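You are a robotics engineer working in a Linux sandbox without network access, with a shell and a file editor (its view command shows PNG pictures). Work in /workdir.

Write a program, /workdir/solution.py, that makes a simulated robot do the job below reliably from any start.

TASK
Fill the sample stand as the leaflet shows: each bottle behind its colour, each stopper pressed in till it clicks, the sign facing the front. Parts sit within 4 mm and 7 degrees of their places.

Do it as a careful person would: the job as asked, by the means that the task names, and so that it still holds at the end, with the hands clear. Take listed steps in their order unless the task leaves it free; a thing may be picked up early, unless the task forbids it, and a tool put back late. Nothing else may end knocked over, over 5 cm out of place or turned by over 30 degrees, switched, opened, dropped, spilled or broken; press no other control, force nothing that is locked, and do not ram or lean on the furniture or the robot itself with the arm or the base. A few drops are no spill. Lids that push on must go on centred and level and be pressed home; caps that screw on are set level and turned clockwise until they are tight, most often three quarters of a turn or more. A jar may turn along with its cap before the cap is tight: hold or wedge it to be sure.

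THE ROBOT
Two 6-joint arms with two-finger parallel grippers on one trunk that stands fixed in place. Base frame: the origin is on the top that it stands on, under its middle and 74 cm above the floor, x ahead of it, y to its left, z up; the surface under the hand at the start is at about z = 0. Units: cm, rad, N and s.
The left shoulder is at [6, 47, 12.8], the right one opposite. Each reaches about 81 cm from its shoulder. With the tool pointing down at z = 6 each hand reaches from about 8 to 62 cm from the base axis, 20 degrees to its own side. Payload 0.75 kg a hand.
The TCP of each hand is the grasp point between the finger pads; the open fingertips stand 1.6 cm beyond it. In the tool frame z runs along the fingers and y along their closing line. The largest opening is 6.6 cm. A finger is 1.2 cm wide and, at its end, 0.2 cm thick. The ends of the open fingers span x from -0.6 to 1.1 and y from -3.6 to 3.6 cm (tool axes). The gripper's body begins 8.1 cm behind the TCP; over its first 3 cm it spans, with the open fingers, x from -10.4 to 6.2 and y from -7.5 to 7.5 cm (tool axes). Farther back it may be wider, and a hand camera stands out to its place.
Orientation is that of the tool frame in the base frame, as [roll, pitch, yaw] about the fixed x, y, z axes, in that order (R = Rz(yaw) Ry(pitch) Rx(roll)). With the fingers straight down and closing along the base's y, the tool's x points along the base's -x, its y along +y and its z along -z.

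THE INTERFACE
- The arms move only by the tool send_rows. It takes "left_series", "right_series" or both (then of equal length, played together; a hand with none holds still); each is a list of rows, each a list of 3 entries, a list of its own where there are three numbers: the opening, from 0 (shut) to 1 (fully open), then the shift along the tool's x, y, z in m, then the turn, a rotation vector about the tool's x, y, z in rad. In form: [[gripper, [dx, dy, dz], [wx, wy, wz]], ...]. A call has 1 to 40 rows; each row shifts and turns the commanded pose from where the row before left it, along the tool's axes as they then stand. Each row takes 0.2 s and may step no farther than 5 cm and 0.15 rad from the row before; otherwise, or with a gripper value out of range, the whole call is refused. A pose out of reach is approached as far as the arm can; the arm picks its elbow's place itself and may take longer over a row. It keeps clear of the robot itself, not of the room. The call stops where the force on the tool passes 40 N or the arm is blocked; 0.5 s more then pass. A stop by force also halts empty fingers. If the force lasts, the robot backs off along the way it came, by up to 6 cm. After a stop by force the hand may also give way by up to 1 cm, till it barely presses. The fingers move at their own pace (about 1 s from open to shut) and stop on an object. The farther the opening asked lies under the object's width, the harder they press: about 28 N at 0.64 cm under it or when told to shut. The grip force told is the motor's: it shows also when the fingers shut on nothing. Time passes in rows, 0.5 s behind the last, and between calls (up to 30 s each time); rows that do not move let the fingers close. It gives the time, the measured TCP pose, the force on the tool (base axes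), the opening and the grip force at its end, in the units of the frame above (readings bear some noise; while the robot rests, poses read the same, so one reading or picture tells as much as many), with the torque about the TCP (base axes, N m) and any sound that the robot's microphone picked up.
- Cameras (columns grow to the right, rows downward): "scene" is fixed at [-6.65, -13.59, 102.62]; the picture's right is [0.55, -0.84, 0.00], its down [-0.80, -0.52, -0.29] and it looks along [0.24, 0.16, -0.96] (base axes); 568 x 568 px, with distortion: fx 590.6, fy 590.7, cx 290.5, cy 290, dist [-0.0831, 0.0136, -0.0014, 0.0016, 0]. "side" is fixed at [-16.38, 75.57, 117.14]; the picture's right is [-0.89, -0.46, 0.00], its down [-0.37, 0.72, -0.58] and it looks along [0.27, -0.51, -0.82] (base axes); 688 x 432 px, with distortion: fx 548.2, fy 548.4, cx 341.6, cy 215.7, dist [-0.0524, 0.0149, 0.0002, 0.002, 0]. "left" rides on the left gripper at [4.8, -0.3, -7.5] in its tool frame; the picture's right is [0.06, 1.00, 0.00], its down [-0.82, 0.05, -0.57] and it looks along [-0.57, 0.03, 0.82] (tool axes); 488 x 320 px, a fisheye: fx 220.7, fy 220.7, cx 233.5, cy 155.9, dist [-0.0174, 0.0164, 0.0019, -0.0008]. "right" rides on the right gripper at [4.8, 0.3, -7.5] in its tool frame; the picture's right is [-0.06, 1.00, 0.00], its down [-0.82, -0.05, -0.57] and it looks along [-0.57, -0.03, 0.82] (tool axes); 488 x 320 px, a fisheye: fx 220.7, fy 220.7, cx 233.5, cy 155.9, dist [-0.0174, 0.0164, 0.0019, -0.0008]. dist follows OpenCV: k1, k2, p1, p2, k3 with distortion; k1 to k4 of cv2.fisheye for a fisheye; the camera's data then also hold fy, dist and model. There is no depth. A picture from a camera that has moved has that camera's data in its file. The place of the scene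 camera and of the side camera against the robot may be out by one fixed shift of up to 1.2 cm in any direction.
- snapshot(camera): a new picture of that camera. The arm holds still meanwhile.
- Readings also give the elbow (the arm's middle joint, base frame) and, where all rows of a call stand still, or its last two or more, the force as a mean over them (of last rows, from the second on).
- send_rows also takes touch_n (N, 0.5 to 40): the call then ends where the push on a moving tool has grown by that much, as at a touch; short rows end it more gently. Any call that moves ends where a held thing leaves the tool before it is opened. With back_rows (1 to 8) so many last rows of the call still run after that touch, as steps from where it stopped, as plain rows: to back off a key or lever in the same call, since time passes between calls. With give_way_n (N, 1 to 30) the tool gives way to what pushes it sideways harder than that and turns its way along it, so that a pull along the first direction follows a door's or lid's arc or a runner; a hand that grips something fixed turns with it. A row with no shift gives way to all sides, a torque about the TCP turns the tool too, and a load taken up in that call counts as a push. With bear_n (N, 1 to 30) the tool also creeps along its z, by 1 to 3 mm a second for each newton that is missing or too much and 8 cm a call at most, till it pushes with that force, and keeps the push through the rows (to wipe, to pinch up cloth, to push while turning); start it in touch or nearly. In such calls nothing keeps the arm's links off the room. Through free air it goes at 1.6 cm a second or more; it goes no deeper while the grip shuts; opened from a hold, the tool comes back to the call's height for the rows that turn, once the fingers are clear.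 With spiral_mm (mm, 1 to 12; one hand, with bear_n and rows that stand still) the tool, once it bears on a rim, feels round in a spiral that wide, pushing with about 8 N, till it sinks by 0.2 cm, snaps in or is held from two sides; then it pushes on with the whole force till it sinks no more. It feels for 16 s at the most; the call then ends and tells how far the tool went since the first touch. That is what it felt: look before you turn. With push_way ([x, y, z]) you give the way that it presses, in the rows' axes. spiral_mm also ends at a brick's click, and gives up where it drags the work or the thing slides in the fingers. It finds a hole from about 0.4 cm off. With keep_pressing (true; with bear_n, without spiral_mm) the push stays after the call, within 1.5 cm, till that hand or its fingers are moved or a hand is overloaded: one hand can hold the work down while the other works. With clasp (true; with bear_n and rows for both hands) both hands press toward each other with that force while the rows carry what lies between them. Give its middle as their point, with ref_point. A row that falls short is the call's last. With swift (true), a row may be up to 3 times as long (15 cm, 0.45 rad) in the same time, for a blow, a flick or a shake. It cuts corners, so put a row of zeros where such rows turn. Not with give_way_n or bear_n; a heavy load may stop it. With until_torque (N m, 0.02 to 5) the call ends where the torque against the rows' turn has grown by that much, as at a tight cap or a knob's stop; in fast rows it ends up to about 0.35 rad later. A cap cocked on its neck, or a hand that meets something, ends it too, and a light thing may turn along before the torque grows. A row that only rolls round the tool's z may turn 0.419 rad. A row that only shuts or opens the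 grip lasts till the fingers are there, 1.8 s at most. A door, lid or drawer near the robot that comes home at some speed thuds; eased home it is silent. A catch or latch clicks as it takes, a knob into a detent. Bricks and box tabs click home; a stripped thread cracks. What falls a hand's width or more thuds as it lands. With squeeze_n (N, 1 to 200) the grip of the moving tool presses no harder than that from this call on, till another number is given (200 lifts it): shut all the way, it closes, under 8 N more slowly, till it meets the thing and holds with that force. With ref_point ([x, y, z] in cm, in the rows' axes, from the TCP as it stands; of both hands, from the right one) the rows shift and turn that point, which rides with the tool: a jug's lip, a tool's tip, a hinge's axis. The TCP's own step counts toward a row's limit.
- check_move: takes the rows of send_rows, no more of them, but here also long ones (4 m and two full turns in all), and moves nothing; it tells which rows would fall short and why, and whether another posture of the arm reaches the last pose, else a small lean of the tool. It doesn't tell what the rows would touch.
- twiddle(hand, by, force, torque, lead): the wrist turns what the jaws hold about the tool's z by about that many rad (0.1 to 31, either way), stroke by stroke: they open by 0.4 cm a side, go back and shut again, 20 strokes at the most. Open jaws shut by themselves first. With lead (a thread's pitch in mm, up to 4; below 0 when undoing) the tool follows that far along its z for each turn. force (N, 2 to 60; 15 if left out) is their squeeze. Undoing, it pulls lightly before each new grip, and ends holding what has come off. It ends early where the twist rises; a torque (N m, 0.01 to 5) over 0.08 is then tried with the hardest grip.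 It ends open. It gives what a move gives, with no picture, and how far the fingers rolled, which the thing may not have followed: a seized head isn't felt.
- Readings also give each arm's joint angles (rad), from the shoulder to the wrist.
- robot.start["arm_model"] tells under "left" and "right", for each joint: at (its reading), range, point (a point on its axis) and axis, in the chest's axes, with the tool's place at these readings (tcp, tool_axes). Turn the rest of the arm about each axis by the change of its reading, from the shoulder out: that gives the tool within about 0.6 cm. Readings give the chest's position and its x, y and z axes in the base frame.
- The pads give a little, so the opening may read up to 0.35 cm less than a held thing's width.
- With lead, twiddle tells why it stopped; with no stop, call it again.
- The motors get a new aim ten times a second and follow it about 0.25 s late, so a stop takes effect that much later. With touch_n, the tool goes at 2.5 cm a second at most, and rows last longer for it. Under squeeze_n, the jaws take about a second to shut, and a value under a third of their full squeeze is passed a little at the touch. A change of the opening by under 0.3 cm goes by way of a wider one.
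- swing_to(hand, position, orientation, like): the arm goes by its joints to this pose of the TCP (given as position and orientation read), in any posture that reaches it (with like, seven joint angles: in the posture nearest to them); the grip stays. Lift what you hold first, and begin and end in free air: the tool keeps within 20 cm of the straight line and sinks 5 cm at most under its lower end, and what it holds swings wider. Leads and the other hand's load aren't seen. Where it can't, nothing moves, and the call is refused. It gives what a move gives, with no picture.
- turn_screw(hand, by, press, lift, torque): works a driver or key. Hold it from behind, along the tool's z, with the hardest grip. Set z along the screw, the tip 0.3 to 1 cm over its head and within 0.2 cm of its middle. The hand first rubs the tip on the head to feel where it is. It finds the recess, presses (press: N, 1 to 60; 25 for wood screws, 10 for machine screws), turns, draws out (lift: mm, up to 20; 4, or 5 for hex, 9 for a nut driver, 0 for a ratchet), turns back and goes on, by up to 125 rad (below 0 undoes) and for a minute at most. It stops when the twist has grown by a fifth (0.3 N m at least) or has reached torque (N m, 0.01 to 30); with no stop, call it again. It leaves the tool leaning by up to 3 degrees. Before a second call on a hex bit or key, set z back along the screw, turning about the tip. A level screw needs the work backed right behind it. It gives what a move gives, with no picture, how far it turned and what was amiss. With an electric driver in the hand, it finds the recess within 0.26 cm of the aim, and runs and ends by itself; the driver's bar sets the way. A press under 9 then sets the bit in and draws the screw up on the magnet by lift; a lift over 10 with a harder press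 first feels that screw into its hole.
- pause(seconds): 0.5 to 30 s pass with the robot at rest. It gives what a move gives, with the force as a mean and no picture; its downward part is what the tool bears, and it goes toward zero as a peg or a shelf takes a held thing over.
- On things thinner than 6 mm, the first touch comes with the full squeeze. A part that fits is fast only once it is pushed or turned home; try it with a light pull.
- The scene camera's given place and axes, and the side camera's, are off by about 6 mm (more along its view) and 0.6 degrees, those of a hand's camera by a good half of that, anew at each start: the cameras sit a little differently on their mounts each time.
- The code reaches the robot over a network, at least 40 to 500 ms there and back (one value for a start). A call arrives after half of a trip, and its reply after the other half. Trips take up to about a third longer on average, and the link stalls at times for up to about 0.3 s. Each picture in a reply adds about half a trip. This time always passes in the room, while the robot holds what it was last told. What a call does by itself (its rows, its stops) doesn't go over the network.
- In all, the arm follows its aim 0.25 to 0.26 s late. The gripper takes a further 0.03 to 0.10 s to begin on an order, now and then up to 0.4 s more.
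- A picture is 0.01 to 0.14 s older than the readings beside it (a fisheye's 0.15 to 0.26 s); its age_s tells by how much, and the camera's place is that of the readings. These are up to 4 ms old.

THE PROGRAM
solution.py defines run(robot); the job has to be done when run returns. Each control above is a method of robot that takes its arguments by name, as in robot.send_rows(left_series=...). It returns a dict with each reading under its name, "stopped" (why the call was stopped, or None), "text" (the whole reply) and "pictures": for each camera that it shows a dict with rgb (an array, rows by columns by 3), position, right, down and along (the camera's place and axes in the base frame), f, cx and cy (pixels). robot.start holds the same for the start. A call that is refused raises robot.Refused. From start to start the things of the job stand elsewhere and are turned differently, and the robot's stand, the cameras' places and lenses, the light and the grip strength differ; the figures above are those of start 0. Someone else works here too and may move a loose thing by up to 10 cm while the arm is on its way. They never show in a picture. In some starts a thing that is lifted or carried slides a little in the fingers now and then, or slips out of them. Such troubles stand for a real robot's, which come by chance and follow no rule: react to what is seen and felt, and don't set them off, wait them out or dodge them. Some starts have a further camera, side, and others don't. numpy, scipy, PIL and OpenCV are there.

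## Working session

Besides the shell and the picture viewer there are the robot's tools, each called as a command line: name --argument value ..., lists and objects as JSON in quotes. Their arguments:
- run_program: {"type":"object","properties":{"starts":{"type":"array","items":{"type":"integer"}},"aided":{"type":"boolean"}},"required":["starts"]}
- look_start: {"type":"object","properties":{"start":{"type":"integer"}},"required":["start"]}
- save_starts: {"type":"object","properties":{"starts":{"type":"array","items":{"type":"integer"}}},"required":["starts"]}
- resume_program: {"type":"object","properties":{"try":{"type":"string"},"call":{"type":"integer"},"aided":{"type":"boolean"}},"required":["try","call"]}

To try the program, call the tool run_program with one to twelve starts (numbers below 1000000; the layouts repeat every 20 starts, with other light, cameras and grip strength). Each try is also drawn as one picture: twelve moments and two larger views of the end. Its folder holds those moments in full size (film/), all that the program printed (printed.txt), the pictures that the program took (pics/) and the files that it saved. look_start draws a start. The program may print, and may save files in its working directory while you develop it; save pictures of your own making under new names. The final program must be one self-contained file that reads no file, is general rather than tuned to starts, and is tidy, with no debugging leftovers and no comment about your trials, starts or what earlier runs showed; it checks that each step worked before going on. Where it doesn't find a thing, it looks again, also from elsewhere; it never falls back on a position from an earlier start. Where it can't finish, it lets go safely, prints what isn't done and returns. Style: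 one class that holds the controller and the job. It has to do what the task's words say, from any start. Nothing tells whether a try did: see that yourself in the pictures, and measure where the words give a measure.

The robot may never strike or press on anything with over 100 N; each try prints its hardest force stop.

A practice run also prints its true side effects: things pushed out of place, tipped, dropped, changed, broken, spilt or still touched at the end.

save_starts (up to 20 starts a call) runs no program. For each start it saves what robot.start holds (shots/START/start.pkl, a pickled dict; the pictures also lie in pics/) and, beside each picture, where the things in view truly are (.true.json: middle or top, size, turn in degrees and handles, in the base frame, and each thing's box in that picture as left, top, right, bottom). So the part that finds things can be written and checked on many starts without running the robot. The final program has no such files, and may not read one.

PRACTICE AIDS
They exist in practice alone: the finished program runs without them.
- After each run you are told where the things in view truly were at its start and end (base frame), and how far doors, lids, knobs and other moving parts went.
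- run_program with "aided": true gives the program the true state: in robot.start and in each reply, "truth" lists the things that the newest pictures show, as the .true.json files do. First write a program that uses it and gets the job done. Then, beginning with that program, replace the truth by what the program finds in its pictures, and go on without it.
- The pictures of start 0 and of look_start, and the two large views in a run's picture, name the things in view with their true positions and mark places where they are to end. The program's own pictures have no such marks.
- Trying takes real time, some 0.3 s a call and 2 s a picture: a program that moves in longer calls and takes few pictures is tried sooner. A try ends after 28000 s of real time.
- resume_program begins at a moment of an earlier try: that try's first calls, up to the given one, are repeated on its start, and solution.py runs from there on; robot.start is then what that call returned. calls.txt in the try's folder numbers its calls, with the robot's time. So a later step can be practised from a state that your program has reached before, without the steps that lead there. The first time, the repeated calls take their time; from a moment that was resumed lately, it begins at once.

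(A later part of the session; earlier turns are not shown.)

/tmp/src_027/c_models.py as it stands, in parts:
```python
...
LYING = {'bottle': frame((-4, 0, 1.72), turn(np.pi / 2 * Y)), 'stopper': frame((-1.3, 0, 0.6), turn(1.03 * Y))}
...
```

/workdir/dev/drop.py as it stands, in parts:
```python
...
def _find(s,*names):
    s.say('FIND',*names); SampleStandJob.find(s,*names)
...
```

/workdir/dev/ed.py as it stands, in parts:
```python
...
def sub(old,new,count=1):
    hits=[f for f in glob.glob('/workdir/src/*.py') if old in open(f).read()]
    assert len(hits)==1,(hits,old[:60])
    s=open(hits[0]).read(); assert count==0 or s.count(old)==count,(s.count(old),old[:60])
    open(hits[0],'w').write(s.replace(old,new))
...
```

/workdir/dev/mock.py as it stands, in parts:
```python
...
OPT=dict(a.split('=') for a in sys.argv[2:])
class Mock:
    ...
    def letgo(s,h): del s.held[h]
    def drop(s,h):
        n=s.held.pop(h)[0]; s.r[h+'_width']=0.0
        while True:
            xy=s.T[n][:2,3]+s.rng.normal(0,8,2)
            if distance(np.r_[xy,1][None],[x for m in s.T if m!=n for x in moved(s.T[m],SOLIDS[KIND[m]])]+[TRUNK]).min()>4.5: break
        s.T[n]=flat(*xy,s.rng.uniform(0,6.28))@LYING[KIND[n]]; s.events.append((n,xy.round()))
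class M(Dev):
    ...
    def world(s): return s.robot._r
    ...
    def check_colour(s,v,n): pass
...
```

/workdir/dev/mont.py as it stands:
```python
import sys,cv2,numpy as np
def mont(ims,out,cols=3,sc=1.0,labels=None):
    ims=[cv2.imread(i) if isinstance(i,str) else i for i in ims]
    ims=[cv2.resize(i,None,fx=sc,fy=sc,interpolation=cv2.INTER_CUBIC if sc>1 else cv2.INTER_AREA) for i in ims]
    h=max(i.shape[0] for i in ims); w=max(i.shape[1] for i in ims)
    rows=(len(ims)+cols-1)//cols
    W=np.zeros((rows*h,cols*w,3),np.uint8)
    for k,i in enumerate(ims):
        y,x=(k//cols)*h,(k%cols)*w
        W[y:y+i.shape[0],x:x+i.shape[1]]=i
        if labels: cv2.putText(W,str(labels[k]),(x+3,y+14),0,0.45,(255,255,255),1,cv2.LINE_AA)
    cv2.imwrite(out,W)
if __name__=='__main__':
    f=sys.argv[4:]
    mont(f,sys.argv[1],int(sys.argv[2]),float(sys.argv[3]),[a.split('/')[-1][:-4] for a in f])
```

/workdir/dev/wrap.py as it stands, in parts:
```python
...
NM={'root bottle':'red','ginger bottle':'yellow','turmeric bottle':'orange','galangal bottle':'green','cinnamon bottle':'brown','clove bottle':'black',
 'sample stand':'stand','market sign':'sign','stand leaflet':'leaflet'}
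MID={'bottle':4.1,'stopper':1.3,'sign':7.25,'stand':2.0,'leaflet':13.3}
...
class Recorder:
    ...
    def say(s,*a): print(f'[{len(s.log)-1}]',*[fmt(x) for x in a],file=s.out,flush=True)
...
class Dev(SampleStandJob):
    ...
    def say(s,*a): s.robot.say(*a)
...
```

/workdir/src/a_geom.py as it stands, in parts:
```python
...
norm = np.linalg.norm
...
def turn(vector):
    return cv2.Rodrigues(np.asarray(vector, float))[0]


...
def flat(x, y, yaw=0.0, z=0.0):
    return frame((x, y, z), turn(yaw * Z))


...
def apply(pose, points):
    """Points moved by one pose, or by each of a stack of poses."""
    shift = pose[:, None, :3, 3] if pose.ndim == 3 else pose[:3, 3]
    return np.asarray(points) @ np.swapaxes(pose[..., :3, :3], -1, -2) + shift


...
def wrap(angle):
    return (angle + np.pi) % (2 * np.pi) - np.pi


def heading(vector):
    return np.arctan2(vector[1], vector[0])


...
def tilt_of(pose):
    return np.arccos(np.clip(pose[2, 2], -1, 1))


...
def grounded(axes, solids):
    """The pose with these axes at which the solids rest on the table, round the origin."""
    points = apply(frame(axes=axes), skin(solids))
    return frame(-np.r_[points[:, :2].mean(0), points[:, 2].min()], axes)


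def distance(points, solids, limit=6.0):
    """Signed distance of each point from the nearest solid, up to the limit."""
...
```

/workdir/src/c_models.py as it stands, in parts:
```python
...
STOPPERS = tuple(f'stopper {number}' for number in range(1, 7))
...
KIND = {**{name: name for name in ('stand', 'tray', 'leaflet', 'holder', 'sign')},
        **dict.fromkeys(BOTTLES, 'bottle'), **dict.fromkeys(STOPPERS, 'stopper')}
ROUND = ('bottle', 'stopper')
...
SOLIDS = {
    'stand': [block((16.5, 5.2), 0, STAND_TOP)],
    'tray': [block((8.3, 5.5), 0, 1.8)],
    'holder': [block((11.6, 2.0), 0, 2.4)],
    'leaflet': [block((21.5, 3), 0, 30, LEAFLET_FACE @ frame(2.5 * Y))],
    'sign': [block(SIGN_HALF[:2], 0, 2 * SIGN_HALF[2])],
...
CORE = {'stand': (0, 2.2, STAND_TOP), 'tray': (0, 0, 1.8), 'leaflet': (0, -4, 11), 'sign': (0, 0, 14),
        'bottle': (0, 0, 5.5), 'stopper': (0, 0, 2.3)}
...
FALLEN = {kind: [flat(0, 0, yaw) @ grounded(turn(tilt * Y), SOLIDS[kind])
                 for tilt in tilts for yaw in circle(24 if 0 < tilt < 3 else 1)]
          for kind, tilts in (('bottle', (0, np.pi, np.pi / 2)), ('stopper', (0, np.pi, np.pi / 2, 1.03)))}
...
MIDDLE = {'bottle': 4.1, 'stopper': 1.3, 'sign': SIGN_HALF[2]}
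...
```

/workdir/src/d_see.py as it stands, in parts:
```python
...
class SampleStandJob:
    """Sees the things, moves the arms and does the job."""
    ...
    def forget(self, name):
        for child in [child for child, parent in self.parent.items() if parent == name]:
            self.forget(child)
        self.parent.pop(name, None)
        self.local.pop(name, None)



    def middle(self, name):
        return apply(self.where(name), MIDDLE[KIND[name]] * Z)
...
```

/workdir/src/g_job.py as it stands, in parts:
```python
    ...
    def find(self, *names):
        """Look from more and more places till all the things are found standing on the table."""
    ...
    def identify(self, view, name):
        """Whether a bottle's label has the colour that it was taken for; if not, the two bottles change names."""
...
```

```bash
cd /workdir; for f in build.sh wrap.py mock.py drop.py q2.py off.py ed.py sum.py rp.py; do echo "#### $f"; cat dev/$f; done
```

```text
#### build.sh
#!/bin/bash
# dev/build.sh [dev [extra files]]
cd /workdir
if [ "$1" = dev ]; then shift; cat src/*.py dev/wrap.py "$@" > solution.py; else cat src/*.py > solution.py; fi
python -m py_compile solution.py && wc -l solution.py
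#### wrap.py


# ---------------- dev wrapper
import pickle, traceback, time, copy
NM={'root bottle':'red','ginger bottle':'yellow','turmeric bottle':'orange','galangal bottle':'green','cinnamon bottle':'brown','clove bottle':'black',
 'sample stand':'stand','market sign':'sign','stand leaflet':'leaflet'}
MID={'bottle':4.1,'stopper':1.3,'sign':7.25,'stand':2.0,'leaflet':13.3}
def fmt(x): return str(np.round(x,2).tolist()).replace(', ',' ') if isinstance(x,(np.ndarray,float,np.floating,list)) else str(x)
class Recorder:
    def __init__(s,robot):
        s._r=robot; s.start=robot.start; s.Refused=robot.Refused; s.log=[('start',{},robot.start)]; s.out=open('out.txt','w'); s.truth=robot.start.get('truth',[]); s.states={}; s.pic=0
    def __getattr__(s,name):
        def call(**k):
            r=getattr(s._r,name)(**k); s.log.append((name,k,r))
            if name=='snapshot': s.truth=r.get('truth',[]); s.pic=len(s.log)-1
            else:
                ex=[l for l in r['text'].split('\n') if not l.startswith(('left_','right_','chest','t:','left joints','right joints'))]
                if ex: print(f'     [{len(s.log)-1}]',' | '.join(l.split('; the commanded')[0].replace('the force on the tool changed by as much as was asked','touch') for l in ex)[:330],file=s.out)
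            return r
        return call
    def say(s,*a): print(f'[{len(s.log)-1}]',*[fmt(x) for x in a],file=s.out,flush=True)
    def close(s):
        s.out.close(); pickle.dump((s.log,s.states),open('log.pkl','wb'))
_fit=fit_edges; LAST={}
def fit_edges(*a):
    r=_fit(*a)
    if len(a[4])>2: LAST.setdefault('f',[]).append(r[:2])
    return r
class Dev(SampleStandJob):
    troubles=0
    def say(s,*a): s.robot.say(*a)
    def note(s,t): s.troubles+=1; s.say('TROUBLE',t)
    def mid(s,n): return apply(s.where(n),MID[KIND[n]]*Z)
    def true(s,n):
        if n not in s.local or KIND[n] not in MID: return None
        L=[t for t in s.robot.truth if NM.get(t['name'])==n or (KIND[n]=='stopper' and 'cork' in t['name'])]
        return min(L,key=lambda t:norm(t['centre']-s.mid(n))) if L else None
    def err(s,n):
        t=s.true(n)
        if t is None: return ''
        o=' err '+fmt(s.mid(n)-t['centre'])+f' tilt {np.degrees(tilt_of(s.where(n))):.1f}/{t["tilt"]}'
        if KIND[n] not in ROUND: o+=f' dyaw {np.degrees(wrap(yaw_of(s.where(n))-np.radians(t["yaw"]))):.1f}'
        return o
    def look(s,c):
        v=super().look(c); s.keep(); return v
    def keep(s):
        s.robot.states[s.robot.pic]=copy.deepcopy({k:(v.astype(np.float32) if k=='spread' else v) for k,v in s.__dict__.items() if k!='robot'})
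    def observe(s,v,n,g,ls):
        LAST['f']=[]; before=s.mid(n); sp=np.trace(s.spread[INDEX[n],INDEX[n]]); s.loose=False
        r=super().observe(v,n,g,ls)
        s.say('   ',v['camera'][0],n,'ok' if r else 'FAIL',' '.join(f'{a}/{b:.2f}' for a,b in LAST['f']),f'd={norm(s.mid(n)-before):.2f}','MOVED' if s.loose else '',s.err(n)); return r
    def loosen(s,n,sp): s.loose=True; super().loosen(n,sp)
    def observe_fingers(s,v):
        LAST['f']=[]; r=super().observe_fingers(v); s.say('    fingers',r,' '.join(f'{a}/{b:.2f}' for a,b in LAST['f'])); return r
    def search(s,v,n,c,reach,att,*b):
        r=super().search(v,n,c,reach,att,*b)
        if np.min(reach)>3 and (n not in BOTTLES or np.min(reach)<20): s.say('      search',n,f'{r[0]:.2f}',None if r[1] is None else np.r_[r[1][:2,3],np.degrees(yaw_of(r[1]))])
        return r
    def lower(s,h,z,*f):
        n=s.load(h)
        if n and SEATS[n][0] in s.local and norm(s.seat(n)[:2,3]-s.where(n)[:2,3])<2:
            b=SEATS[n][0]; t,tb=s.true(n),s.true(b)
            if t and tb:
                R=s.where('stand')[:3,:3]; e=(s.mid(n)-t['centre'])-(s.mid(b)-tb['centre'])
                s.say('  OVER',n,'est miss',(s.where(n)[:3,3]-s.seat(n)[:3,3])@R,'rel err',e@R)
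        r=super().lower(h,z,*f); s.say('  lowered',h,f'{r:.2f}','F',s.reply[h+'_wrist_force']); return r
    def settle(s,h,g,tip,tol):
        n=len(s.robot.log); super().settle(h,g,tip,tol); s.say('  settled in',len(s.robot.log)-n,apply(s.where(h),tip)-apply(g,tip))
def _logged(name):
    def f(s,*a):
        s.say(name.upper(),*[(x if isinstance(x,str) else np.r_[x[:3,3],yaw_of(x),tilt_of(-x)]) for x in a if isinstance(x,str) or getattr(x,'shape',0)==(4,4) and name!='release'],f't={s.reply["t"]}')
        return getattr(SampleStandJob,name)(s,*a)
    return f
for _n in ('find','fetch','grasp','deliver','insert','set_down','hand_over','release','recover','send_observer'): setattr(Dev,_n,_logged(_n))
def run(robot):
    r=Recorder(robot); j=Dev(r); t0=time.time()
    try: exp(j) if 'exp' in globals() else j.run()
    except Exception: r.say(traceback.format_exc()); print(traceback.format_exc()[-400:])
    print('troubles',j.troubles,'pics',len(r.states),'calls',len(r.log),'real',int(time.time()-t0),'cpu',int(time.process_time()))
    r.close()
#### mock.py
# kinematic mock: mock.py layouts [key=value..]; perfect arm, vision replaced by truth
import os; os.environ['OMP_NUM_THREADS']=os.environ['OPENBLAS_NUM_THREADS']='1'
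exec(open('/workdir/dev/off.py').read())
exec(open('/workdir/dev/wrap.py').read())
OPT=dict(a.split('=') for a in sys.argv[2:])
class Mock:
    class Refused(Exception): pass
    def __init__(s,L,seed=0):
        s.start=pickle.load(open(f'/workdir/shots/{L}/start.pkl','rb')); s.r={k:v for k,v in s.start.items() if k not in('pictures','truth')}
        T,C=alltruth(L); s.T={}; s.rng=np.random.default_rng(seed+L); s.events=[]
        for n,t in T.items(): s.T[n]=flat(*t['centre'][:2],np.radians(t['yaw']),0.45 if n=='sign' else 0)
        s.T.setdefault('leaflet',flat(70,0,-np.pi/2))
        s.T['tray']=flat(s.T['sign'][0,3]-14,s.T['sign'][1,3],np.pi/2)
        for n,p in zip(STOPPERS,TRAY_SEATS): s.T[n]=s.T['tray']@frame(p)
        s.pose={h:frame(s.r[h+'_position'],Rotation.from_euler('xyz',s.r[h+'_orientation']).as_matrix()) for h in HANDS}
        s.sh={h:np.add(s.r['chest position'],s.r['arm_model'][h]['point'][1]) for h in HANDS}; s.held={}; s.worst={}; s.t=0
    def snapshot(s,camera): return {'pictures':{camera:s.start['pictures'][camera]}}
    def pause(s,seconds): s.t+=seconds; return dict(s.r,t=s.t,text='',stopped=None)
    def floor(s,n):
        p=s.T[n]
        if tilt_of(p)>0.5: return 0,False
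        for b in (BOTTLES if n in STOPPERS else ['stand']):
            q=s.T[b]@SEATS[n][1]
            if norm(q[:2,3]-p[:2,3])<0.4: return q[2,3],n in STOPPERS
        return 0,False
    def send_rows(s,left_series=None,right_series=None,**o):
        h='left' if left_series else 'right'; rows=left_series or right_series; assert 1<=len(rows)<=40; text=''; stop=None; heard=''
        for g,d,w in rows:
            assert norm(d)<=0.0501 and norm(w)<=0.1501 and 0<=g<=1; s.t+=0.2
            new=s.pose[h]@twist(np.r_[np.array(d)*100,w]); q=backward(h,frame(-s.sh[h])@new)
            if norm(forward(h,q)[0][:3,3]+s.sh[h]-new[:3,3])>0.5 or min((q-JOINT_MIN).min(),(JOINT_MAX-q).min())<-0.15: text='short by'; break
            s.pose[h]=new; s.r[h+'_joint angles']=np.insert(q,2,0).tolist()
            if h in s.held and g*6.6>s.r[h+'_width']: s.letgo(h)
            if h in s.held:
                n,loc=s.held[h]; s.T[n]=new@loc; z,click=s.floor(n)
                if 'touch_n' in o and s.T[n][2,3]<z+0.05 and tilt_of(s.T[n])<0.5:
                    s.pose[h]=raised(new,z-s.T[n][2,3]); s.T[n]=s.pose[h]@loc; stop='touch'; text='as much as was asked'; heard='snap' if click else ''; break
                if s.T[n][2,3]>5 and norm(d)>0.02 and s.rng.random()<float(OPT.get('drop',0)) and n!='sign' and len(s.events)<3: s.drop(h)
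            else:
                s.r[h+'_width']=g*6.6
                if g==0:
                    for n in PARTS:
                        p=apply(inv(s.T[n]),apply(new,PAD)); k=KIND[n]
                        if (abs(p[1])<0.5 and abs(p[0])<10 and 1<p[2]<14.5) if n=='sign' else (norm(p[:2])<1 and 0<p[2]<(8 if k=='bottle' else 2.7) and (k!='bottle' or p[2]<7)):
                            s.held[h]=(n,inv(new)@s.T[n]); s.r[h+'_width']=np.mean(WIDTH[k]); break
            skip=[s.held[k][0] for k in s.held]
            for n in s.T:
                if n in skip: continue
                gap=distance(apply(new,hand_points(s.r[h+'_width'])[0]),moved(s.T[n],SOLIDS[KIND[n]])).min()
                if gap<-0.05 and g>0: s.worst[n]=min(s.worst.get(n,0),round(gap,2))
        s.t+=0.7; s.r[h+'_position']=s.pose[h][:3,3].tolist(); s.r[h+'_orientation']=Rotation.from_matrix(s.pose[h][:3,:3]).as_euler('xyz').tolist()
        return dict(s.r,t=round(s.t),text=text,stopped=stop,heard=heard)
    def letgo(s,h): del s.held[h]
    def drop(s,h):
        n=s.held.pop(h)[0]; s.r[h+'_width']=0.0
        while True:
            xy=s.T[n][:2,3]+s.rng.normal(0,8,2)
            if distance(np.r_[xy,1][None],[x for m in s.T if m!=n for x in moved(s.T[m],SOLIDS[KIND[m]])]+[TRUNK]).min()>4.5: break
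        s.T[n]=flat(*xy,s.rng.uniform(0,6.28))@LYING[KIND[n]]; s.events.append((n,xy.round()))
class M(Dev):
    def keep(s): pass
    def world(s): return s.robot._r
    def visible(s,v,n):
        p=s.world().T[n]; c=cells(v,p[None],[CORE[KIND[n]]]); return v['free'][c][0,0]>0 and not blocked(v['pose'][:3,3],apply(p,[CORE[KIND[n]]]),s.screens(v,n))[0]
    def search(s,v,n,c,reach,att,*b):
        p=s.world().T[n]
        return (0.8,p) if abs(tilt_of(p)-tilt_of(att[0]))<0.3 and np.all(abs(p[:2,3]-np.array(c)[:2])<=reach) and (s.visible(v,n) or KIND[n] in('stand','leaflet','tray')) else (0,None)
    def observe(s,v,n,g,ls):
        p=s.world().T[n]
        if min(norm(x[:3,3]-p[:3,3]) for x in g)>1.2: return False
        s.local[n]=inv(s.where(s.parent[n]))@p; return True
    def observe_fingers(s,v): return True
    def check_face(s,v): pass
    def check_colour(s,v,n): pass
    def follow(s,v,*n): pass
for L in map(int,sys.argv[1].split(',')):
    os.makedirs(f'/tmp/mock/{L}',exist_ok=True); os.chdir(f'/tmp/mock/{L}'); w=Mock(L,int(OPT.get('seed',0))); r=Recorder(w); j=M(r); t0=time.time()
    print(L,end=' ')
    try: j.run()
    except Exception: print(traceback.format_exc()[-700:])
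    r.out.close(); print('   troubles',j.troubles,'t',int(w.t),'cpu',int(time.time()-t0),w.worst,w.events,flush=True)
#### drop.py


# ---------------- forced drops (practice only)
DROP_P={'bottle':0.3,'stopper':0.4,'sign':0.0}
_reach=SampleStandJob.reach_any
def _reach_any(s,hand,goals):
    if not hasattr(s,'rng'): s.rng=np.random.default_rng(int(abs(s.robot.start['left_position'][0])*1000)); s.dropped=[]
    n=s.load(hand)
    if n and n not in s.dropped:
        s.dropped.append(n)
        if s.rng.random()<DROP_P[KIND[n]]: s.robot.drop=(s.rng.uniform(0.1,0.9),s.width(hand),n)
    return _reach(s,hand,goals)
Dev.reach_any=_reach_any
Recorder.drop=None
def _send_rows(s,**k):
    call=Recorder.__getattr__(s,'send_rows')
    if not s.drop: return call(**k)
    (u,w,n),s.drop=s.drop,None; key=next(iter(k)); rows=k[key]; i=int(u*len(rows))
    r=call(**{key:rows[:i]+[[(w+1.5)/6.6]+x[1:] for x in rows[i:i+3]]+[[(w+1.5)/6.6,[0,0,0],[0,0,0]],[0,[0,0,0],[0,0,0]]]})
    s.say('FORCED DROP',n,'at',r[key.split('_')[0]+'_position'])
    return dict(r,stopped='the held thing left the tool')
Recorder.send_rows=_send_rows
def _find(s,*names):
    s.say('FIND',*names); SampleStandJob.find(s,*names)
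Dev.find=_find
_look=Dev.look
def _look2(s,c):
    v=_look(s,c)
    if c=='scene':
        for t in s.robot.truth:
            z=t['centre'][2]
            if 'cork' in t['name'] and not(abs(z-2)<.1 and t['tilt']<5 or abs(z-9.8)<.2 and t['tilt']<5) or 'bottle' in t['name'] and t['tilt']>8: s.say('   LOOSE',t['name'],t['centre'],t['tilt'])
    return v
Dev.look=_look2
#### q2.py
exec(open('/workdir/dev/off.py').read())
import builtins
cam=sys.argv[1]
F=fit_edges; last={}
def fit_edges(*a):
    r=F(*a)
    if len(a[4])>2: last['f']=r
    return r
S=SampleStandJob.search
def search(self,view,name,*a):
    r=S(self,view,name,*a); last[name]=r; return r
SampleStandJob.search=search
O=SampleStandJob.observe
def observe(self,view,name,g,ls):
    r=O(self,view,name,g,ls); last[name+'e']=last['f'][:2]; return r
SampleStandJob.observe=observe
for s in map(int,sys.argv[2].split(',')) if len(sys.argv)>2 else range(20):
    j=fromshot(s); T,C=alltruth(s); last.clear()
    if cam not in j.reply['pictures']: continue
    v=j.look(cam); o=f'{s:2d}'; t0=time.time()
    for g in (['stand'],['leaflet'],['tray'],['sign'],BOTTLES): j.discover(v,g)
    for n in ('stand','leaflet','tray','sign')+BOTTLES:
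        r,p=last[n]; p=j.where(n) if n in j.local else p
        if n=='tray':
            if len(C)==6: c=np.mean(C,0); y=-90
            else: o+=f' tray? {r:.2f}'; continue
        elif n not in T: o+=f' {n}? {r:.2f}'; continue
        else: c=T[n]['centre']; y=T[n]['yaw']
        e=norm(p[:2,3]-c[:2]) if p is not None else 99
        dy=np.degrees(wrap(2*(yaw_of(p)-np.radians(y)))/2 if n in('tray','sign') else wrap(yaw_of(p)-np.radians(y))) if p is not None and n not in BOTTLES else 0
        bad=e>3.5 or abs(dy)>5; got=n in j.local
        E=last.get(n+'e'); 
        o+=f' {n[:2]}{r*100:.0f}'+(f'/{E[0]},{E[1]*100:.0f}' if E else '')+({(0,1):'',(1,1):f'[WRONG {e:.0f},{dy:.0f}]',(0,0):'[miss]',(1,0):'-'}[int(bad),int(got)])
    print(o,f'{time.time()-t0:.0f}s',flush=True)
#### off.py
# offline harness: a job object fed from stored pictures
import pickle,json,time,sys,glob,numpy as np
sys.path.insert(0,'/workdir/dev')
for f in sorted(glob.glob('/workdir/src/*.py')): pass
SRC=''.join(open(f).read() for f in sorted(glob.glob('/workdir/src/*.py')))
exec(compile(SRC,'SRC','exec'))
np.set_printoptions(precision=2,suppress=True,linewidth=170)
NM={'root bottle':'red','ginger bottle':'yellow','turmeric bottle':'orange','galangal bottle':'green','cinnamon bottle':'brown','clove bottle':'black',
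 'sample stand':'stand','market sign':'sign','stand leaflet':'leaflet'}
def alltruth(s):
    T={};C={}
    for f in glob.glob(f'/workdir/shots/{s%20}/pics/*.true.json'):
        for t in json.load(open(f))['things']:
            if 'cork' in t['name']: C[tuple(t['centre'])]=t
            else: T[NM[t['name']]]=t
    return T,sorted(C)
class Fake:
    class Refused(Exception): pass
    def __init__(s,start,pics=None): s.start=start; s.pics=pics or start['pictures']
    def snapshot(s,camera): return {'pictures':{camera:s.pics[camera]}}
def fromshot(s): return SampleStandJob(Fake(pickle.load(open(f'/workdir/shots/{s}/start.pkl','rb'))))
#### ed.py
import glob
def sub(old,new,count=1):
    hits=[f for f in glob.glob('/workdir/src/*.py') if old in open(f).read()]
    assert len(hits)==1,(hits,old[:60])
    s=open(hits[0]).read(); assert count==0 or s.count(old)==count,(s.count(old),old[:60])
    open(hits[0],'w').write(s.replace(old,new))
def method(name,new):
    """replace a whole method/function"""
    import re
    for f in glob.glob('/workdir/src/*.py'):
        s=open(f).read(); m=re.search(r'^( *)(@staticmethod\n *)?def '+name+r'\(',s,re.M)
        if m:
            ind=len(m[1]); e=re.search(r'\n\n+(?= {0,%d}\S)|\n*\Z'%ind,s[m.end():]); 
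            open(f,'w').write(s[:m.start()]+new.strip('\n')+s[m.end()+e.start():]); return
    raise KeyError(name)
#### sum.py
# sum.py RUN: troubles and notable lines
import glob,sys,re
for f in sorted(glob.glob(f'/workdir/runs/{sys.argv[1]}*/out.txt')):
    L=open(f).read().split('\n'); print('==',f.split('/')[-2],'spirals',sum('since the first' in l for l in L),'set_down',sum('SET_DOWN' in l for l in L),'hand_over',sum('HAND_OVER' in l for l in L))
    for l in L:
        if re.search('TROUBLE|MOVED|left the|thud|slip|Traceback|out of reach|blocked|passe',l): print('  ',l[:170])
#### rp.py
# replay: rp.py RUN  n:name[,name] ...   draws edge fits into v/a.png
exec(open('/workdir/dev/off.py').read())
from mont import mont
_L={}
def load(run):
    if run not in _L: _L.clear(); _L[run]=pickle.load(open(glob.glob(f'/workdir/runs/{run}*/log.pkl')[0],'rb'))
    return _L[run]
def restore(run,n):
    import copy
    log,states=load(run); j=SampleStandJob(Fake(log[0][2],log[n][2]['pictures']))
    j.__dict__.update(copy.deepcopy(states[n])); j.spread=j.spread.astype(float)
    v=j.look(log[n][1]['camera']); v['truth']=log[n][2].get('truth',[]); return j,v
def draw(j,v,names,sc=3,crop=None):
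    im=cv2.resize(np.clip(v['image']*1.15,0,255).astype(np.uint8)[...,::-1],None,fx=sc,fy=sc,interpolation=cv2.INTER_CUBIC); P=[]
    for n in names:
        v['guess']=j.where(n); seen=inv(v['pose'])@v['guess']; m=j.outline(v,n)(inv(seen)[:3,3])
        if not len(m): continue
        vis,found,tg,nr=seek_edges(v,seen,m,2); p=project(v,apply(seen,m[:,:3])); good=found&(abs(np.sum((p-tg)*nr,1))<1); P.append(p[vis])
        for a,b,c in zip(p,vis,good):
            if b: cv2.circle(im,tuple(np.int32((a+.5)*sc)),1,(0,255,0) if c else (0,0,255),-1)
    if crop and P:
        c=np.int32(P[-1].mean(0)*sc); h=crop*sc; x=max(c[0]-h,0); y=max(c[1]-h,0); im=im[y:y+2*h,x:x+2*h]
    return im
if __name__=='__main__':
    ims=[];lab=[]; sc=int(sys.argv[2]); crop=int(sys.argv[3]) or None
    for a in sys.argv[4:]:
        run=sys.argv[1]
        if '/' in a: run,a=a.split('/')
        n,names=a.split(':'); names=[x.replace('c','stopper ') if x[0]=='c' else x for x in names.split(',') if x]
        j,v=restore(run,int(n))
        for x in names:
            if x in j.local: print(n,x,j.track(v,x,0 if j.parent[x] else 2))
        ims.append(draw(j,v,[x for x in names if x in j.local],sc,crop)); lab.append(a)
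    mont(ims,'/workdir/v/a.png',max(1,1500//ims[0].shape[1]),1.0,lab)
```

```bash
cd /workdir; python - <<'E'
exec(open('dev/ed.py').read())
sub("""        self.local.pop(name, None)



    def middle""","""        self.local.pop(name, None)

    def middle""")
s=open('dev/mock.py').read()
s=s.replace("""    def letgo(s,h): del s.held[h]
""","""    def letgo(s,h):
        n=s.held.pop(h)[0]; p=s.T[n]
        if KIND[n] in ROUND and 0.5<tilt_of(p)<2.6:
            s.T[n]=flat(*apply(p,MIDDLE[KIND[n]]*Z)[:2]+s.rng.normal(0,0.5,2),heading(p[:3,2]))@grounded(turn((1.03 if n in STOPPERS else np.pi/2)*Y),SOLIDS[KIND[n]])
    def check_move(s,**k): return dict(text='')
""")
s=s.replace("s.T[n]=flat(*xy,s.rng.uniform(0,6.28))@LYING[KIND[n]]; s.events.append((n,xy.round()))",
 "A=FALLEN[KIND[n]]; k=1 if n in STOPPERS and s.rng.random()<0.35 else s.rng.integers(2,len(A)); s.T[n]=flat(*xy)@A[k]; s.events.append((n,xy.round().tolist(),round(float(tilt_of(s.T[n])),1)))")
s=s.replace(".min()>4.5: break",".min()>float(OPT.get('gap',4.5)): break")
s=s.replace("""        return (0.8,p) if abs(tilt_of(p)-tilt_of(att[0]))<0.3 and""","""        if b and b[0] and distance(apply(p,[CORE[KIND[n]]]),b[0])[0]<0.2: return 0,None
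        return (0.8,p) if min(abs(tilt_of(p)-tilt_of(a)) for a in att)<0.6 and""")
s=s.replace("    def check_colour(s,v,n): pass\n","""    def identify(s,v,n): return True
    def resting(s,views,n,c):
        p=s.world().T[n]; return (60,p) if norm(apply(p,MIDDLE[KIND[n]]*Z)[:2]-c[:2])<5 else (0,None)
""")
open('dev/mock.py','w').write(s)
s=open('dev/wrap.py').read()
s=s.replace("for _n in ('find',","for _n in ('seek','dislodge','find',")
s=s.replace("    def lower(s,h,z,*f):","""    def resting(s,views,n,c):
        r=super().resting(views,n,c); s.say('  RESTING',n,'near',np.array(c),len(views),'views score',float(r[0]),None if r[1] is None else np.r_[apply(r[1],MID[KIND[n]]*Z),np.degrees(tilt_of(r[1])),np.degrees(heading(r[1][:3,2]))])
        for t in s.robot.truth:
            if norm(np.subtract(t['centre'],c)[:2])<7 and (NM.get(t['name'])==n or 'cork' in t['name'] and n in STOPPERS): s.say('     true',t['name'],t['centre'],t['tilt'],t.get('yaw'))
        return r
    def lower(s,h,z,*f):""")
open('dev/wrap.py','w').write(s)
s=open('dev/drop.py').read()
s=s.replace("""def _find(s,*names):
    s.say('FIND',*names); SampleStandJob.find(s,*names)
Dev.find=_find
""","")
open('dev/drop.py','w').write(s)
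E
(timeout 560 python dev/mock.py 0,3,7,11 > /tmp/m1.txt 2>&1 &  timeout 560 python dev/mock.py 1,2,5 drop=0.02 seed=1 > /tmp/m2.txt 2>&1; wait); cat /tmp/m1.txt /tmp/m2.txt
```

```text
0 the stand is filled
   troubles 0 t 561 cpu 46 {} []
3 the stand is filled
   troubles 0 t 508 cpu 39 {} []
7 the stand is filled
   troubles 0 t 680 cpu 64 {} []
11 the stand is filled
   troubles 0 t 502 cpu 34 {} []
1 the stand is filled
   troubles 5 t 746 cpu 72 {} [('black', [20.0, 11.0], 1.6), ('black', [12.0, -27.0], 1.6), ('stopper 1', [50.0, -24.0], 1.6)]
2 not done: stopper 5
   troubles 21 t 1793 cpu 164 {'yellow': np.float64(-0.3)} [('yellow', [28.0, 30.0], 1.6), ('stopper 1', [24.0, -10.0], 1.0), ('stopper 5', [46.0, -12.0], 3.1)]
5 not done: green, stopper 4
   troubles 16 t 789 cpu 92 {} [('red', [29.0, 18.0], 1.6), ('green', [14.0, 43.0], 1.6)]
```

```bash
cd /workdir; grep -n "stopper 5\|TROUBLE" /tmp/mock/2/out.txt | grep -v "^.*  [lrs] stopper" | sed -n 1,70p | cut -c1-150; echo; grep -n "green\|TROUBLE" /tmp/mock/5/out.txt | grep -v "  [lrs] green" | cut -c1-150 | head -40
```

```text
54:[56] TROUBLE yellow has slipped out of the fingers
63:[65] TROUBLE yellow is no longer where it was
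87:[86] TROUBLE the left arm was stopped: out of reach
124:[117] TROUBLE the left arm was stopped: out of reach
163:[150] TROUBLE the left arm was stopped: out of reach
345:[300] TROUBLE stopper 1 has slipped out of the fingers
356:[311] TROUBLE stopper 1 is no longer where it was
454:[393] FETCH stopper 5 t=807
456:[395] GRASP right stopper 5 [35.74 -26.56 3.78 0.79 0.35] t=812
464:[401] DELIVER right stopper 5 t=821
466:[402] TROUBLE stopper 5 has slipped out of the fingers
471:[405] FETCH stopper 5 t=830
476:[412] TROUBLE stopper 5 is no longer where it was
480:[414] FETCH stopper 5 t=855
481:[414] SEEK stopper 5 t=855
497:[441] TROUBLE not found: stopper 5
501:[443] FETCH stopper 5 t=922
502:[443] SEEK stopper 5 t=922
518:[470] TROUBLE not found: stopper 5
522:[472] FETCH stopper 5 t=991
523:[472] SEEK stopper 5 t=991
539:[499] TROUBLE not found: stopper 5
543:[501] FETCH stopper 5 t=1059
544:[501] SEEK stopper 5 t=1059
560:[528] TROUBLE not found: stopper 5
564:[530] FETCH stopper 5 t=1128
565:[530] SEEK stopper 5 t=1128
581:[557] TROUBLE not found: stopper 5
604:[575] FETCH stopper 5 t=1223
605:[575] SEEK stopper 5 t=1223
621:[602] TROUBLE not found: stopper 5
625:[604] FETCH stopper 5 t=1292
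626:[604] SEEK stopper 5 t=1292
642:[631] TROUBLE not found: stopper 5
646:[633] FETCH stopper 5 t=1361
647:[633] SEEK stopper 5 t=1361
663:[660] TROUBLE not found: stopper 5
667:[662] FETCH stopper 5 t=1429
668:[662] SEEK stopper 5 t=1429
684:[689] TROUBLE not found: stopper 5
688:[691] FETCH stopper 5 t=1498
689:[691] SEEK stopper 5 t=1498
705:[718] TROUBLE not found: stopper 5
709:[720] FETCH stopper 5 t=1566
710:[720] SEEK stopper 5 t=1566
726:[747] TROUBLE not found: stopper 5
730:[749] FETCH stopper 5 t=1635
731:[749] SEEK stopper 5 t=1635
747:[776] TROUBLE not found: stopper 5

1:[0] FIND stand leaflet tray sign red yellow orange green brown black t=0.0
25:[31] TROUBLE red has slipped out of the fingers
34:[40] TROUBLE red is no longer where it was
115:[109] FETCH green t=228
155:[149] GRASP left green [20.56 41.23 5.8 -0.26 0.0] t=232
163:[155] DELIVER left green t=243
165:[156] TROUBLE green has slipped out of the fingers
170:[159] FETCH green t=253
174:[165] TROUBLE green is no longer where it was
178:[167] FETCH green t=266
179:[167] SEEK green t=266
184:[175] FETCH green t=284
185:[175] DISLODGE green t=284
189:[181] TROUBLE green is out of reach
193:[183] FETCH green t=298
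194:[183] DISLODGE green t=298
198:[189] TROUBLE green is out of reach
202:[191] FETCH green t=312
203:[191] DISLODGE green t=312
207:[197] TROUBLE green is out of reach
211:[199] FETCH green t=326
212:[199] DISLODGE green t=326
216:[205] TROUBLE green is out of reach
220:[207] FETCH green t=340
221:[207] DISLODGE green t=340
225:[213] TROUBLE green is out of reach
274:[253] FETCH green t=423
275:[253] DISLODGE green t=423
279:[259] TROUBLE green is out of reach
283:[261] FETCH green t=440
284:[261] DISLODGE green t=440
288:[267] TROUBLE green is out of reach
292:[269] FETCH green t=454
293:[269] DISLODGE green t=454
297:[275] TROUBLE green is out of reach
301:[277] FETCH green t=468
302:[277] DISLODGE green t=468
306:[283] TROUBLE green is out of reach
310:[285] FETCH green t=482
311:[285] DISLODGE green t=482
```

```bash
cd /workdir; sed -n 54,200p /tmp/mock/2/out.txt | grep -v "     [lrs] " | cut -c1-150; cat dev/q24.py | head -60; cat dev/q25.py | head -80
```

```text
[56] TROUBLE yellow has slipped out of the fingers
[56] RECOVER t=121
     [57] 
     [58] 
     [59] 
[59] FETCH yellow t=126
     [60] 
     [62] 
     [64] 
[65] TROUBLE yellow is no longer where it was
[65] RECOVER t=137
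     [66] 
     [67] 
[67] FETCH yellow t=139
[67] SEEK yellow t=139
     [68] 
     [70] 
     [72] 
     [74] 
[75] FETCH yellow t=160
     [76] 
[77] GRASP left yellow [29.99 32.1 2.74 0.79 0.3] t=162
     [78] 
     [79] 
[79]   settled in 1 [0.0 -0.0 0.0]
     [81] 
[81]   lowered left 0.00 F [0.9 -0.4 0.2]
     [82] 
     [83] 
[83] DELIVER left yellow t=174
[83] SET_DOWN left yellow t=174
     [84] 
     [86] short by
[86] TROUBLE the left arm was stopped: out of reach
[86] RECOVER t=183
     [87] 
     [88] 
[88] DELIVER left yellow t=187
[88] SET_DOWN left yellow t=187
     [89] 
     [91] 
[91]   settled in 1 [-0.0 0.0 0.0]
     [92] 
[92]   lowered left -0.50 F [0.9 -0.4 0.2]
[92] RELEASE left yellow t=195
     [93] 
     [94] 
     [95] 
     [96] 
     [97] 
     [98] 
     [99] 
     [101] 
     [103] 
[104] FETCH yellow t=226
     [105] 
     [106] 
     [107] 
[108] GRASP left yellow [10.41 -12.52 2.69 -1.96 0.55] t=245
     [109] 
     [110] 
[110]   settled in 1 [0.0 -0.0 0.0]
     [112] 
[112]   lowered left 0.00 F [0.9 -0.4 0.2]
     [113] 
     [114] 
[114] DELIVER left yellow t=259
[114] SET_DOWN left yellow t=259
     [115] 
     [117] short by
[117] TROUBLE the left arm was stopped: out of reach
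[117] RECOVER t=262
     [118] 
     [119] 
[119] DELIVER left yellow t=266
[119] SET_DOWN left yellow t=266
     [120] 
     [122] 
[122]   settled in 1 [0.0 0.0 0.0]
     [123] 
[123]   lowered left -0.50 F [0.9 -0.4 0.2]
[123] RELEASE left yellow t=274
     [124] 
     [125] 
     [126] 
     [127] 
     [128] 
     [129] 
     [130] 
     [132] 
     [134] 
[135] FETCH yellow t=306
     [136] 
     [137] 
     [138] 
     [139] 
     [141] 
[141] GRASP left yellow [9.92 -15.6 2.62 -1.96 0.75] t=325
     [142] 
     [143] 
[143]   settled in 1 [0.0 0.0 0.0]
     [145] 
[145]   lowered left 0.00 F [0.9 -0.4 0.2]
     [146] 
     [147] 
[147] DELIVER left yellow t=340
[147] SET_DOWN left yellow t=340
     [148] 
     [150] short by
[150] TROUBLE the left arm was stopped: out of reach
[150] RECOVER t=344
     [151] 
     [152] 
[152] DELIVER left yellow t=347
[152] SET_DOWN left yellow t=347
     [153] 
     [155] 
[155]   settled in 1 [0.0 0.0 0.0]
     [156] 
[156]   lowered left -0.50 F [0.9 -0.4 0.2]
[156] RELEASE left yellow t=355
     [157] 
     [158] 
     [159] 
     [160] 
     [161] 
     [162] 
     [163] 
     [165] 
     [167] 
[168] FETCH yellow t=388
     [169] 
     [170] 
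     [171] 
     [172] 
     [173] 
     [175] 
     [176] 
     [177] 
     [178] 
[178] GRASP right yellow [10.38 -19.04 2.41 1.18 0.55] t=392
     [179] 
     [180] 
[180]   settled in 1 [-0.0 -0.0 -0.0]
     [182] 
[182]   lowered right -0.00 F [0.8 -0.2 0.2]
     [183] 
# collect hand views of loose round parts (fallen or upright on the table) with truth -> /tmp/loose.pkl
exec(open('/workdir/dev/rp.py').read().split("if __name__")[0])
out={}
for d in sorted(sum([glob.glob(f'/workdir/runs/{r}*') for r in sys.argv[1].split(',')],[])):
    run=d.split('/')[-1]
    if not glob.glob(d+'/log.pkl'): continue
    log,states=load(run)
    for n in sorted(states):
        cam=log[n][1].get('camera')
        if cam not in HANDS: continue
        v=None
        for t in log[n][2].get('truth',[]):
            cork='cork' in t['name']
            if (cork or 'bottle' in t['name']) and (t['tilt']>20 and t['centre'][2]<6 and not(t['tilt']>150 and not cork) or cork and t['centre'][2]<1.5):
                if v is None: j,v=restore(run,n)
                c=np.array(t['centre']); way=c-v['pose'][:3,3]; p=project(v,apply(inv(v['pose']),c))
                if not(40<p[0]<448 and 30<p[1]<290) or not v['free'][int(p[1]),int(p[0])] or not 16<norm(way)<36 or j.load(cam): continue
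                name='stopper 1' if cork else NM[t['name']]
                sc=[s for m in KIND if m in j.local and m!=name and norm(apply(j.where(m),CORE.get(KIND[m],(0,0,0)))-c)>3 for s in moved(j.where(m),SOLIDS[KIND[m]])]
                if blocked(v['pose'][:3,3],c[None],sc)[0]: continue
                st=[x for x in log[n][2]['truth'] if 'stand' in x['name'] and 'leaf' not in x['name']]
                key=(run,name,tuple(np.round(c)),t['tilt']//10)
                out.setdefault(key,[]).append(dict({k:v[k] for k in ('pose','free','image','burnt','f','fy','cx','cy','dist','model','camera')},n=n,t=t,screens=sc))
pickle.dump(out,open('/tmp/loose.pkl','wb'))
for k,V in out.items(): print(k,[v['n'] for v in V],V[0]['t'].keys() if k==list(out)[0] else '')
exec(open('/workdir/dev/off.py').read())
from mont import mont
RGB['plug']=np.array([165,155,120.]); RGB['glass']=np.array([135,165,155.])
COATS = {**dict.fromkeys(STOPPERS, [(0.85, 1.1, 'plug'), (1.35, 2.6, 'cork')]),
         **{colour: [(1.7, 2.76, colour + ' spice'), (1.7, 5.67, colour + ' label'), (1.7, 6.7, colour + ' spice'),
                     (1.25, 8.2, 'glass')] for colour in BOTTLES}}
GRAIN={'bottle':0.45,'stopper':0.2}
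def coat(name, eye):
    radii, tops, colours = zip(*COATS[name])
    sight = unit(tops[-1] / 2 * Z - eye)
    across = unit(np.cross(sight, (0.01, 0.02, 1)))
    span = np.arange(-10, 11) * GRAIN[KIND[name]]
    rays = tops[-1] / 2 * Z + grid(span, span, np.linspace(span[0], span[-1], 50)) @ [across, np.cross(sight, across), sight]
    section = np.searchsorted((0, *tops), rays[:, 2])
    inside = (norm(rays[:, :2], axis=1) < np.take((0, *radii, 0), section)).reshape(-1, 50)
    hits = (inside & (inside.cumsum(1) == 1)).ravel()
    return [(rays[hits & (section == k + 1)], colour) for k, colour in enumerate(colours)]
def evidence(view,name,ground,solids,centre):
    own=sorted({c for _,_,c in COATS[name]})
    w=np.array([np.exp(-np.sum((tint(view['image'])-tint(RGB[c]))**2,-1)/0.2**2)+1e-20 for c in own+ground]); w/=w.sum(0)
    floor=square(centre,14,0.2); mask=np.zeros_like(view['free'])
    mask[cells(view,np.eye(4)[None],floor[blocked(view['pose'][:3,3],floor,solids)])]=1
    free=(view['free']>0)&(cv2.dilate(mask,np.ones((5,5)))==0)
    return {c:(w[k]+w[:len(own)].sum(0)-1+0.0)*free for k,c in enumerate(own)}
def resemblance(views,E,name,poses):
    total=np.zeros(len(poses))
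    for view,e in zip(views,E):
        for points,colour in coat(name,apply(inv(poses[len(poses)//2]),view['pose'][:3,3])):
            if len(points): total+=e[colour][cells(view,poses,points)].sum(1)
    return total*GRAIN[KIND[name]]**2/len(views)
TILTS={'bottle':((0,4.1),(np.pi/2,1.72),(np.pi,4.1)),'stopper':((0,1.3),(1.03,1.3),(np.pi/2,1.35),(np.pi,1.3))}
def examine(views,name,centre,z0):
    kind=KIND[name]; res=[]
    ground=['table']+(['wood'] if z0>3 else ['tray'] if z0>0 else [])
    E=[evidence(v,name,ground,[s for s in v['screens'] if not(z0>0 and s[1][0]>8 and s[1][1]>5)],centre) for v in views]
    for tilt,z in TILTS[kind]:
        for yaw in circle(24 if 0<tilt<3 else 1):
            att=flat(0,0,yaw,z+z0)@frame(axes=turn(tilt*Y))@frame(-MIDDLE[kind]*Z)
            poses=scatter(square(centre,3,0.4),[att]); s=resemblance(views,E,name,poses)
            poses=scatter(square((0,0),.3,0.1),[poses[s.argmax()]]); s=resemblance(views,E,name,poses); res.append((s.max(),tilt,yaw,poses[s.argmax()]))
    res.sort(key=lambda r:-r[0]); return res
if __name__=='__main__':
  D=pickle.load(open('/tmp/loose.pkl','rb')); ims=[];lab=[]
  for k,V in D.items():
    if sys.argv[1] not in k[1] and not(sys.argv[1]=='bottle' and k[1] in BOTTLES): continue
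    V=V[:3]; name=k[1]; t=V[0]['t']; t0=time.time()
    for v in V: v['likeness']={}
    z=t['centre'][2]
    F=examine(V,name,np.array(t['centre'])[:2],4 if z>5 else 1.5 if z>2.3 else 0); s,tilt,yaw,pose=F[0]
    alt=[f for f in F if abs(f[1]-tilt)>.1 or abs(wrap(f[2]-yaw))>1]
    print(k[0][-2:],name,len(V),'true',t['tilt'],'got',int(np.degrees(tilt)),f'{s:.2f} err',apply(pose,MIDDLE[KIND[name]]*Z)-t['centre'],'alt',[(int(np.degrees(a[1])),int(np.degrees(wrap(a[2]-yaw))),float(round(a[0],2))) for a in alt[:2]],f'{time.time()-t0:.1f}s',flush=True)
    for v in V[:2]:
        c=np.array(t['centre']); p=project(v,apply(inv(v['pose']),c)); h=int((6.5 if name in BOTTLES else 3)*220/norm(c-v['pose'][:3,3])); S=190/(2*h)
        im=cv2.resize(cv2.getRectSubPix(np.clip(v['image']*1.15,0,255).astype(np.uint8),(2*h,2*h),tuple(p))[...,::-1],(190,190),interpolation=cv2.INTER_CUBIC)
        for i,(P,col) in enumerate(coat(name,apply(inv(pose),v['pose'][:3,3]))):
            for q in project(v,apply(inv(v['pose'])@pose,P.reshape(-1,3))): cv2.circle(im,tuple(np.int32((q-p)*S+95)),1,[(0,0,255),(255,0,0),(0,0,255),(0,255,0)][i],-1)
        ims.append(im); lab.append(f'{k[0][-2:]} {t["tilt"]}/{int(np.degrees(tilt))}')
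  mont(ims,'/workdir/v/a.png',8,1.0,lab)
```

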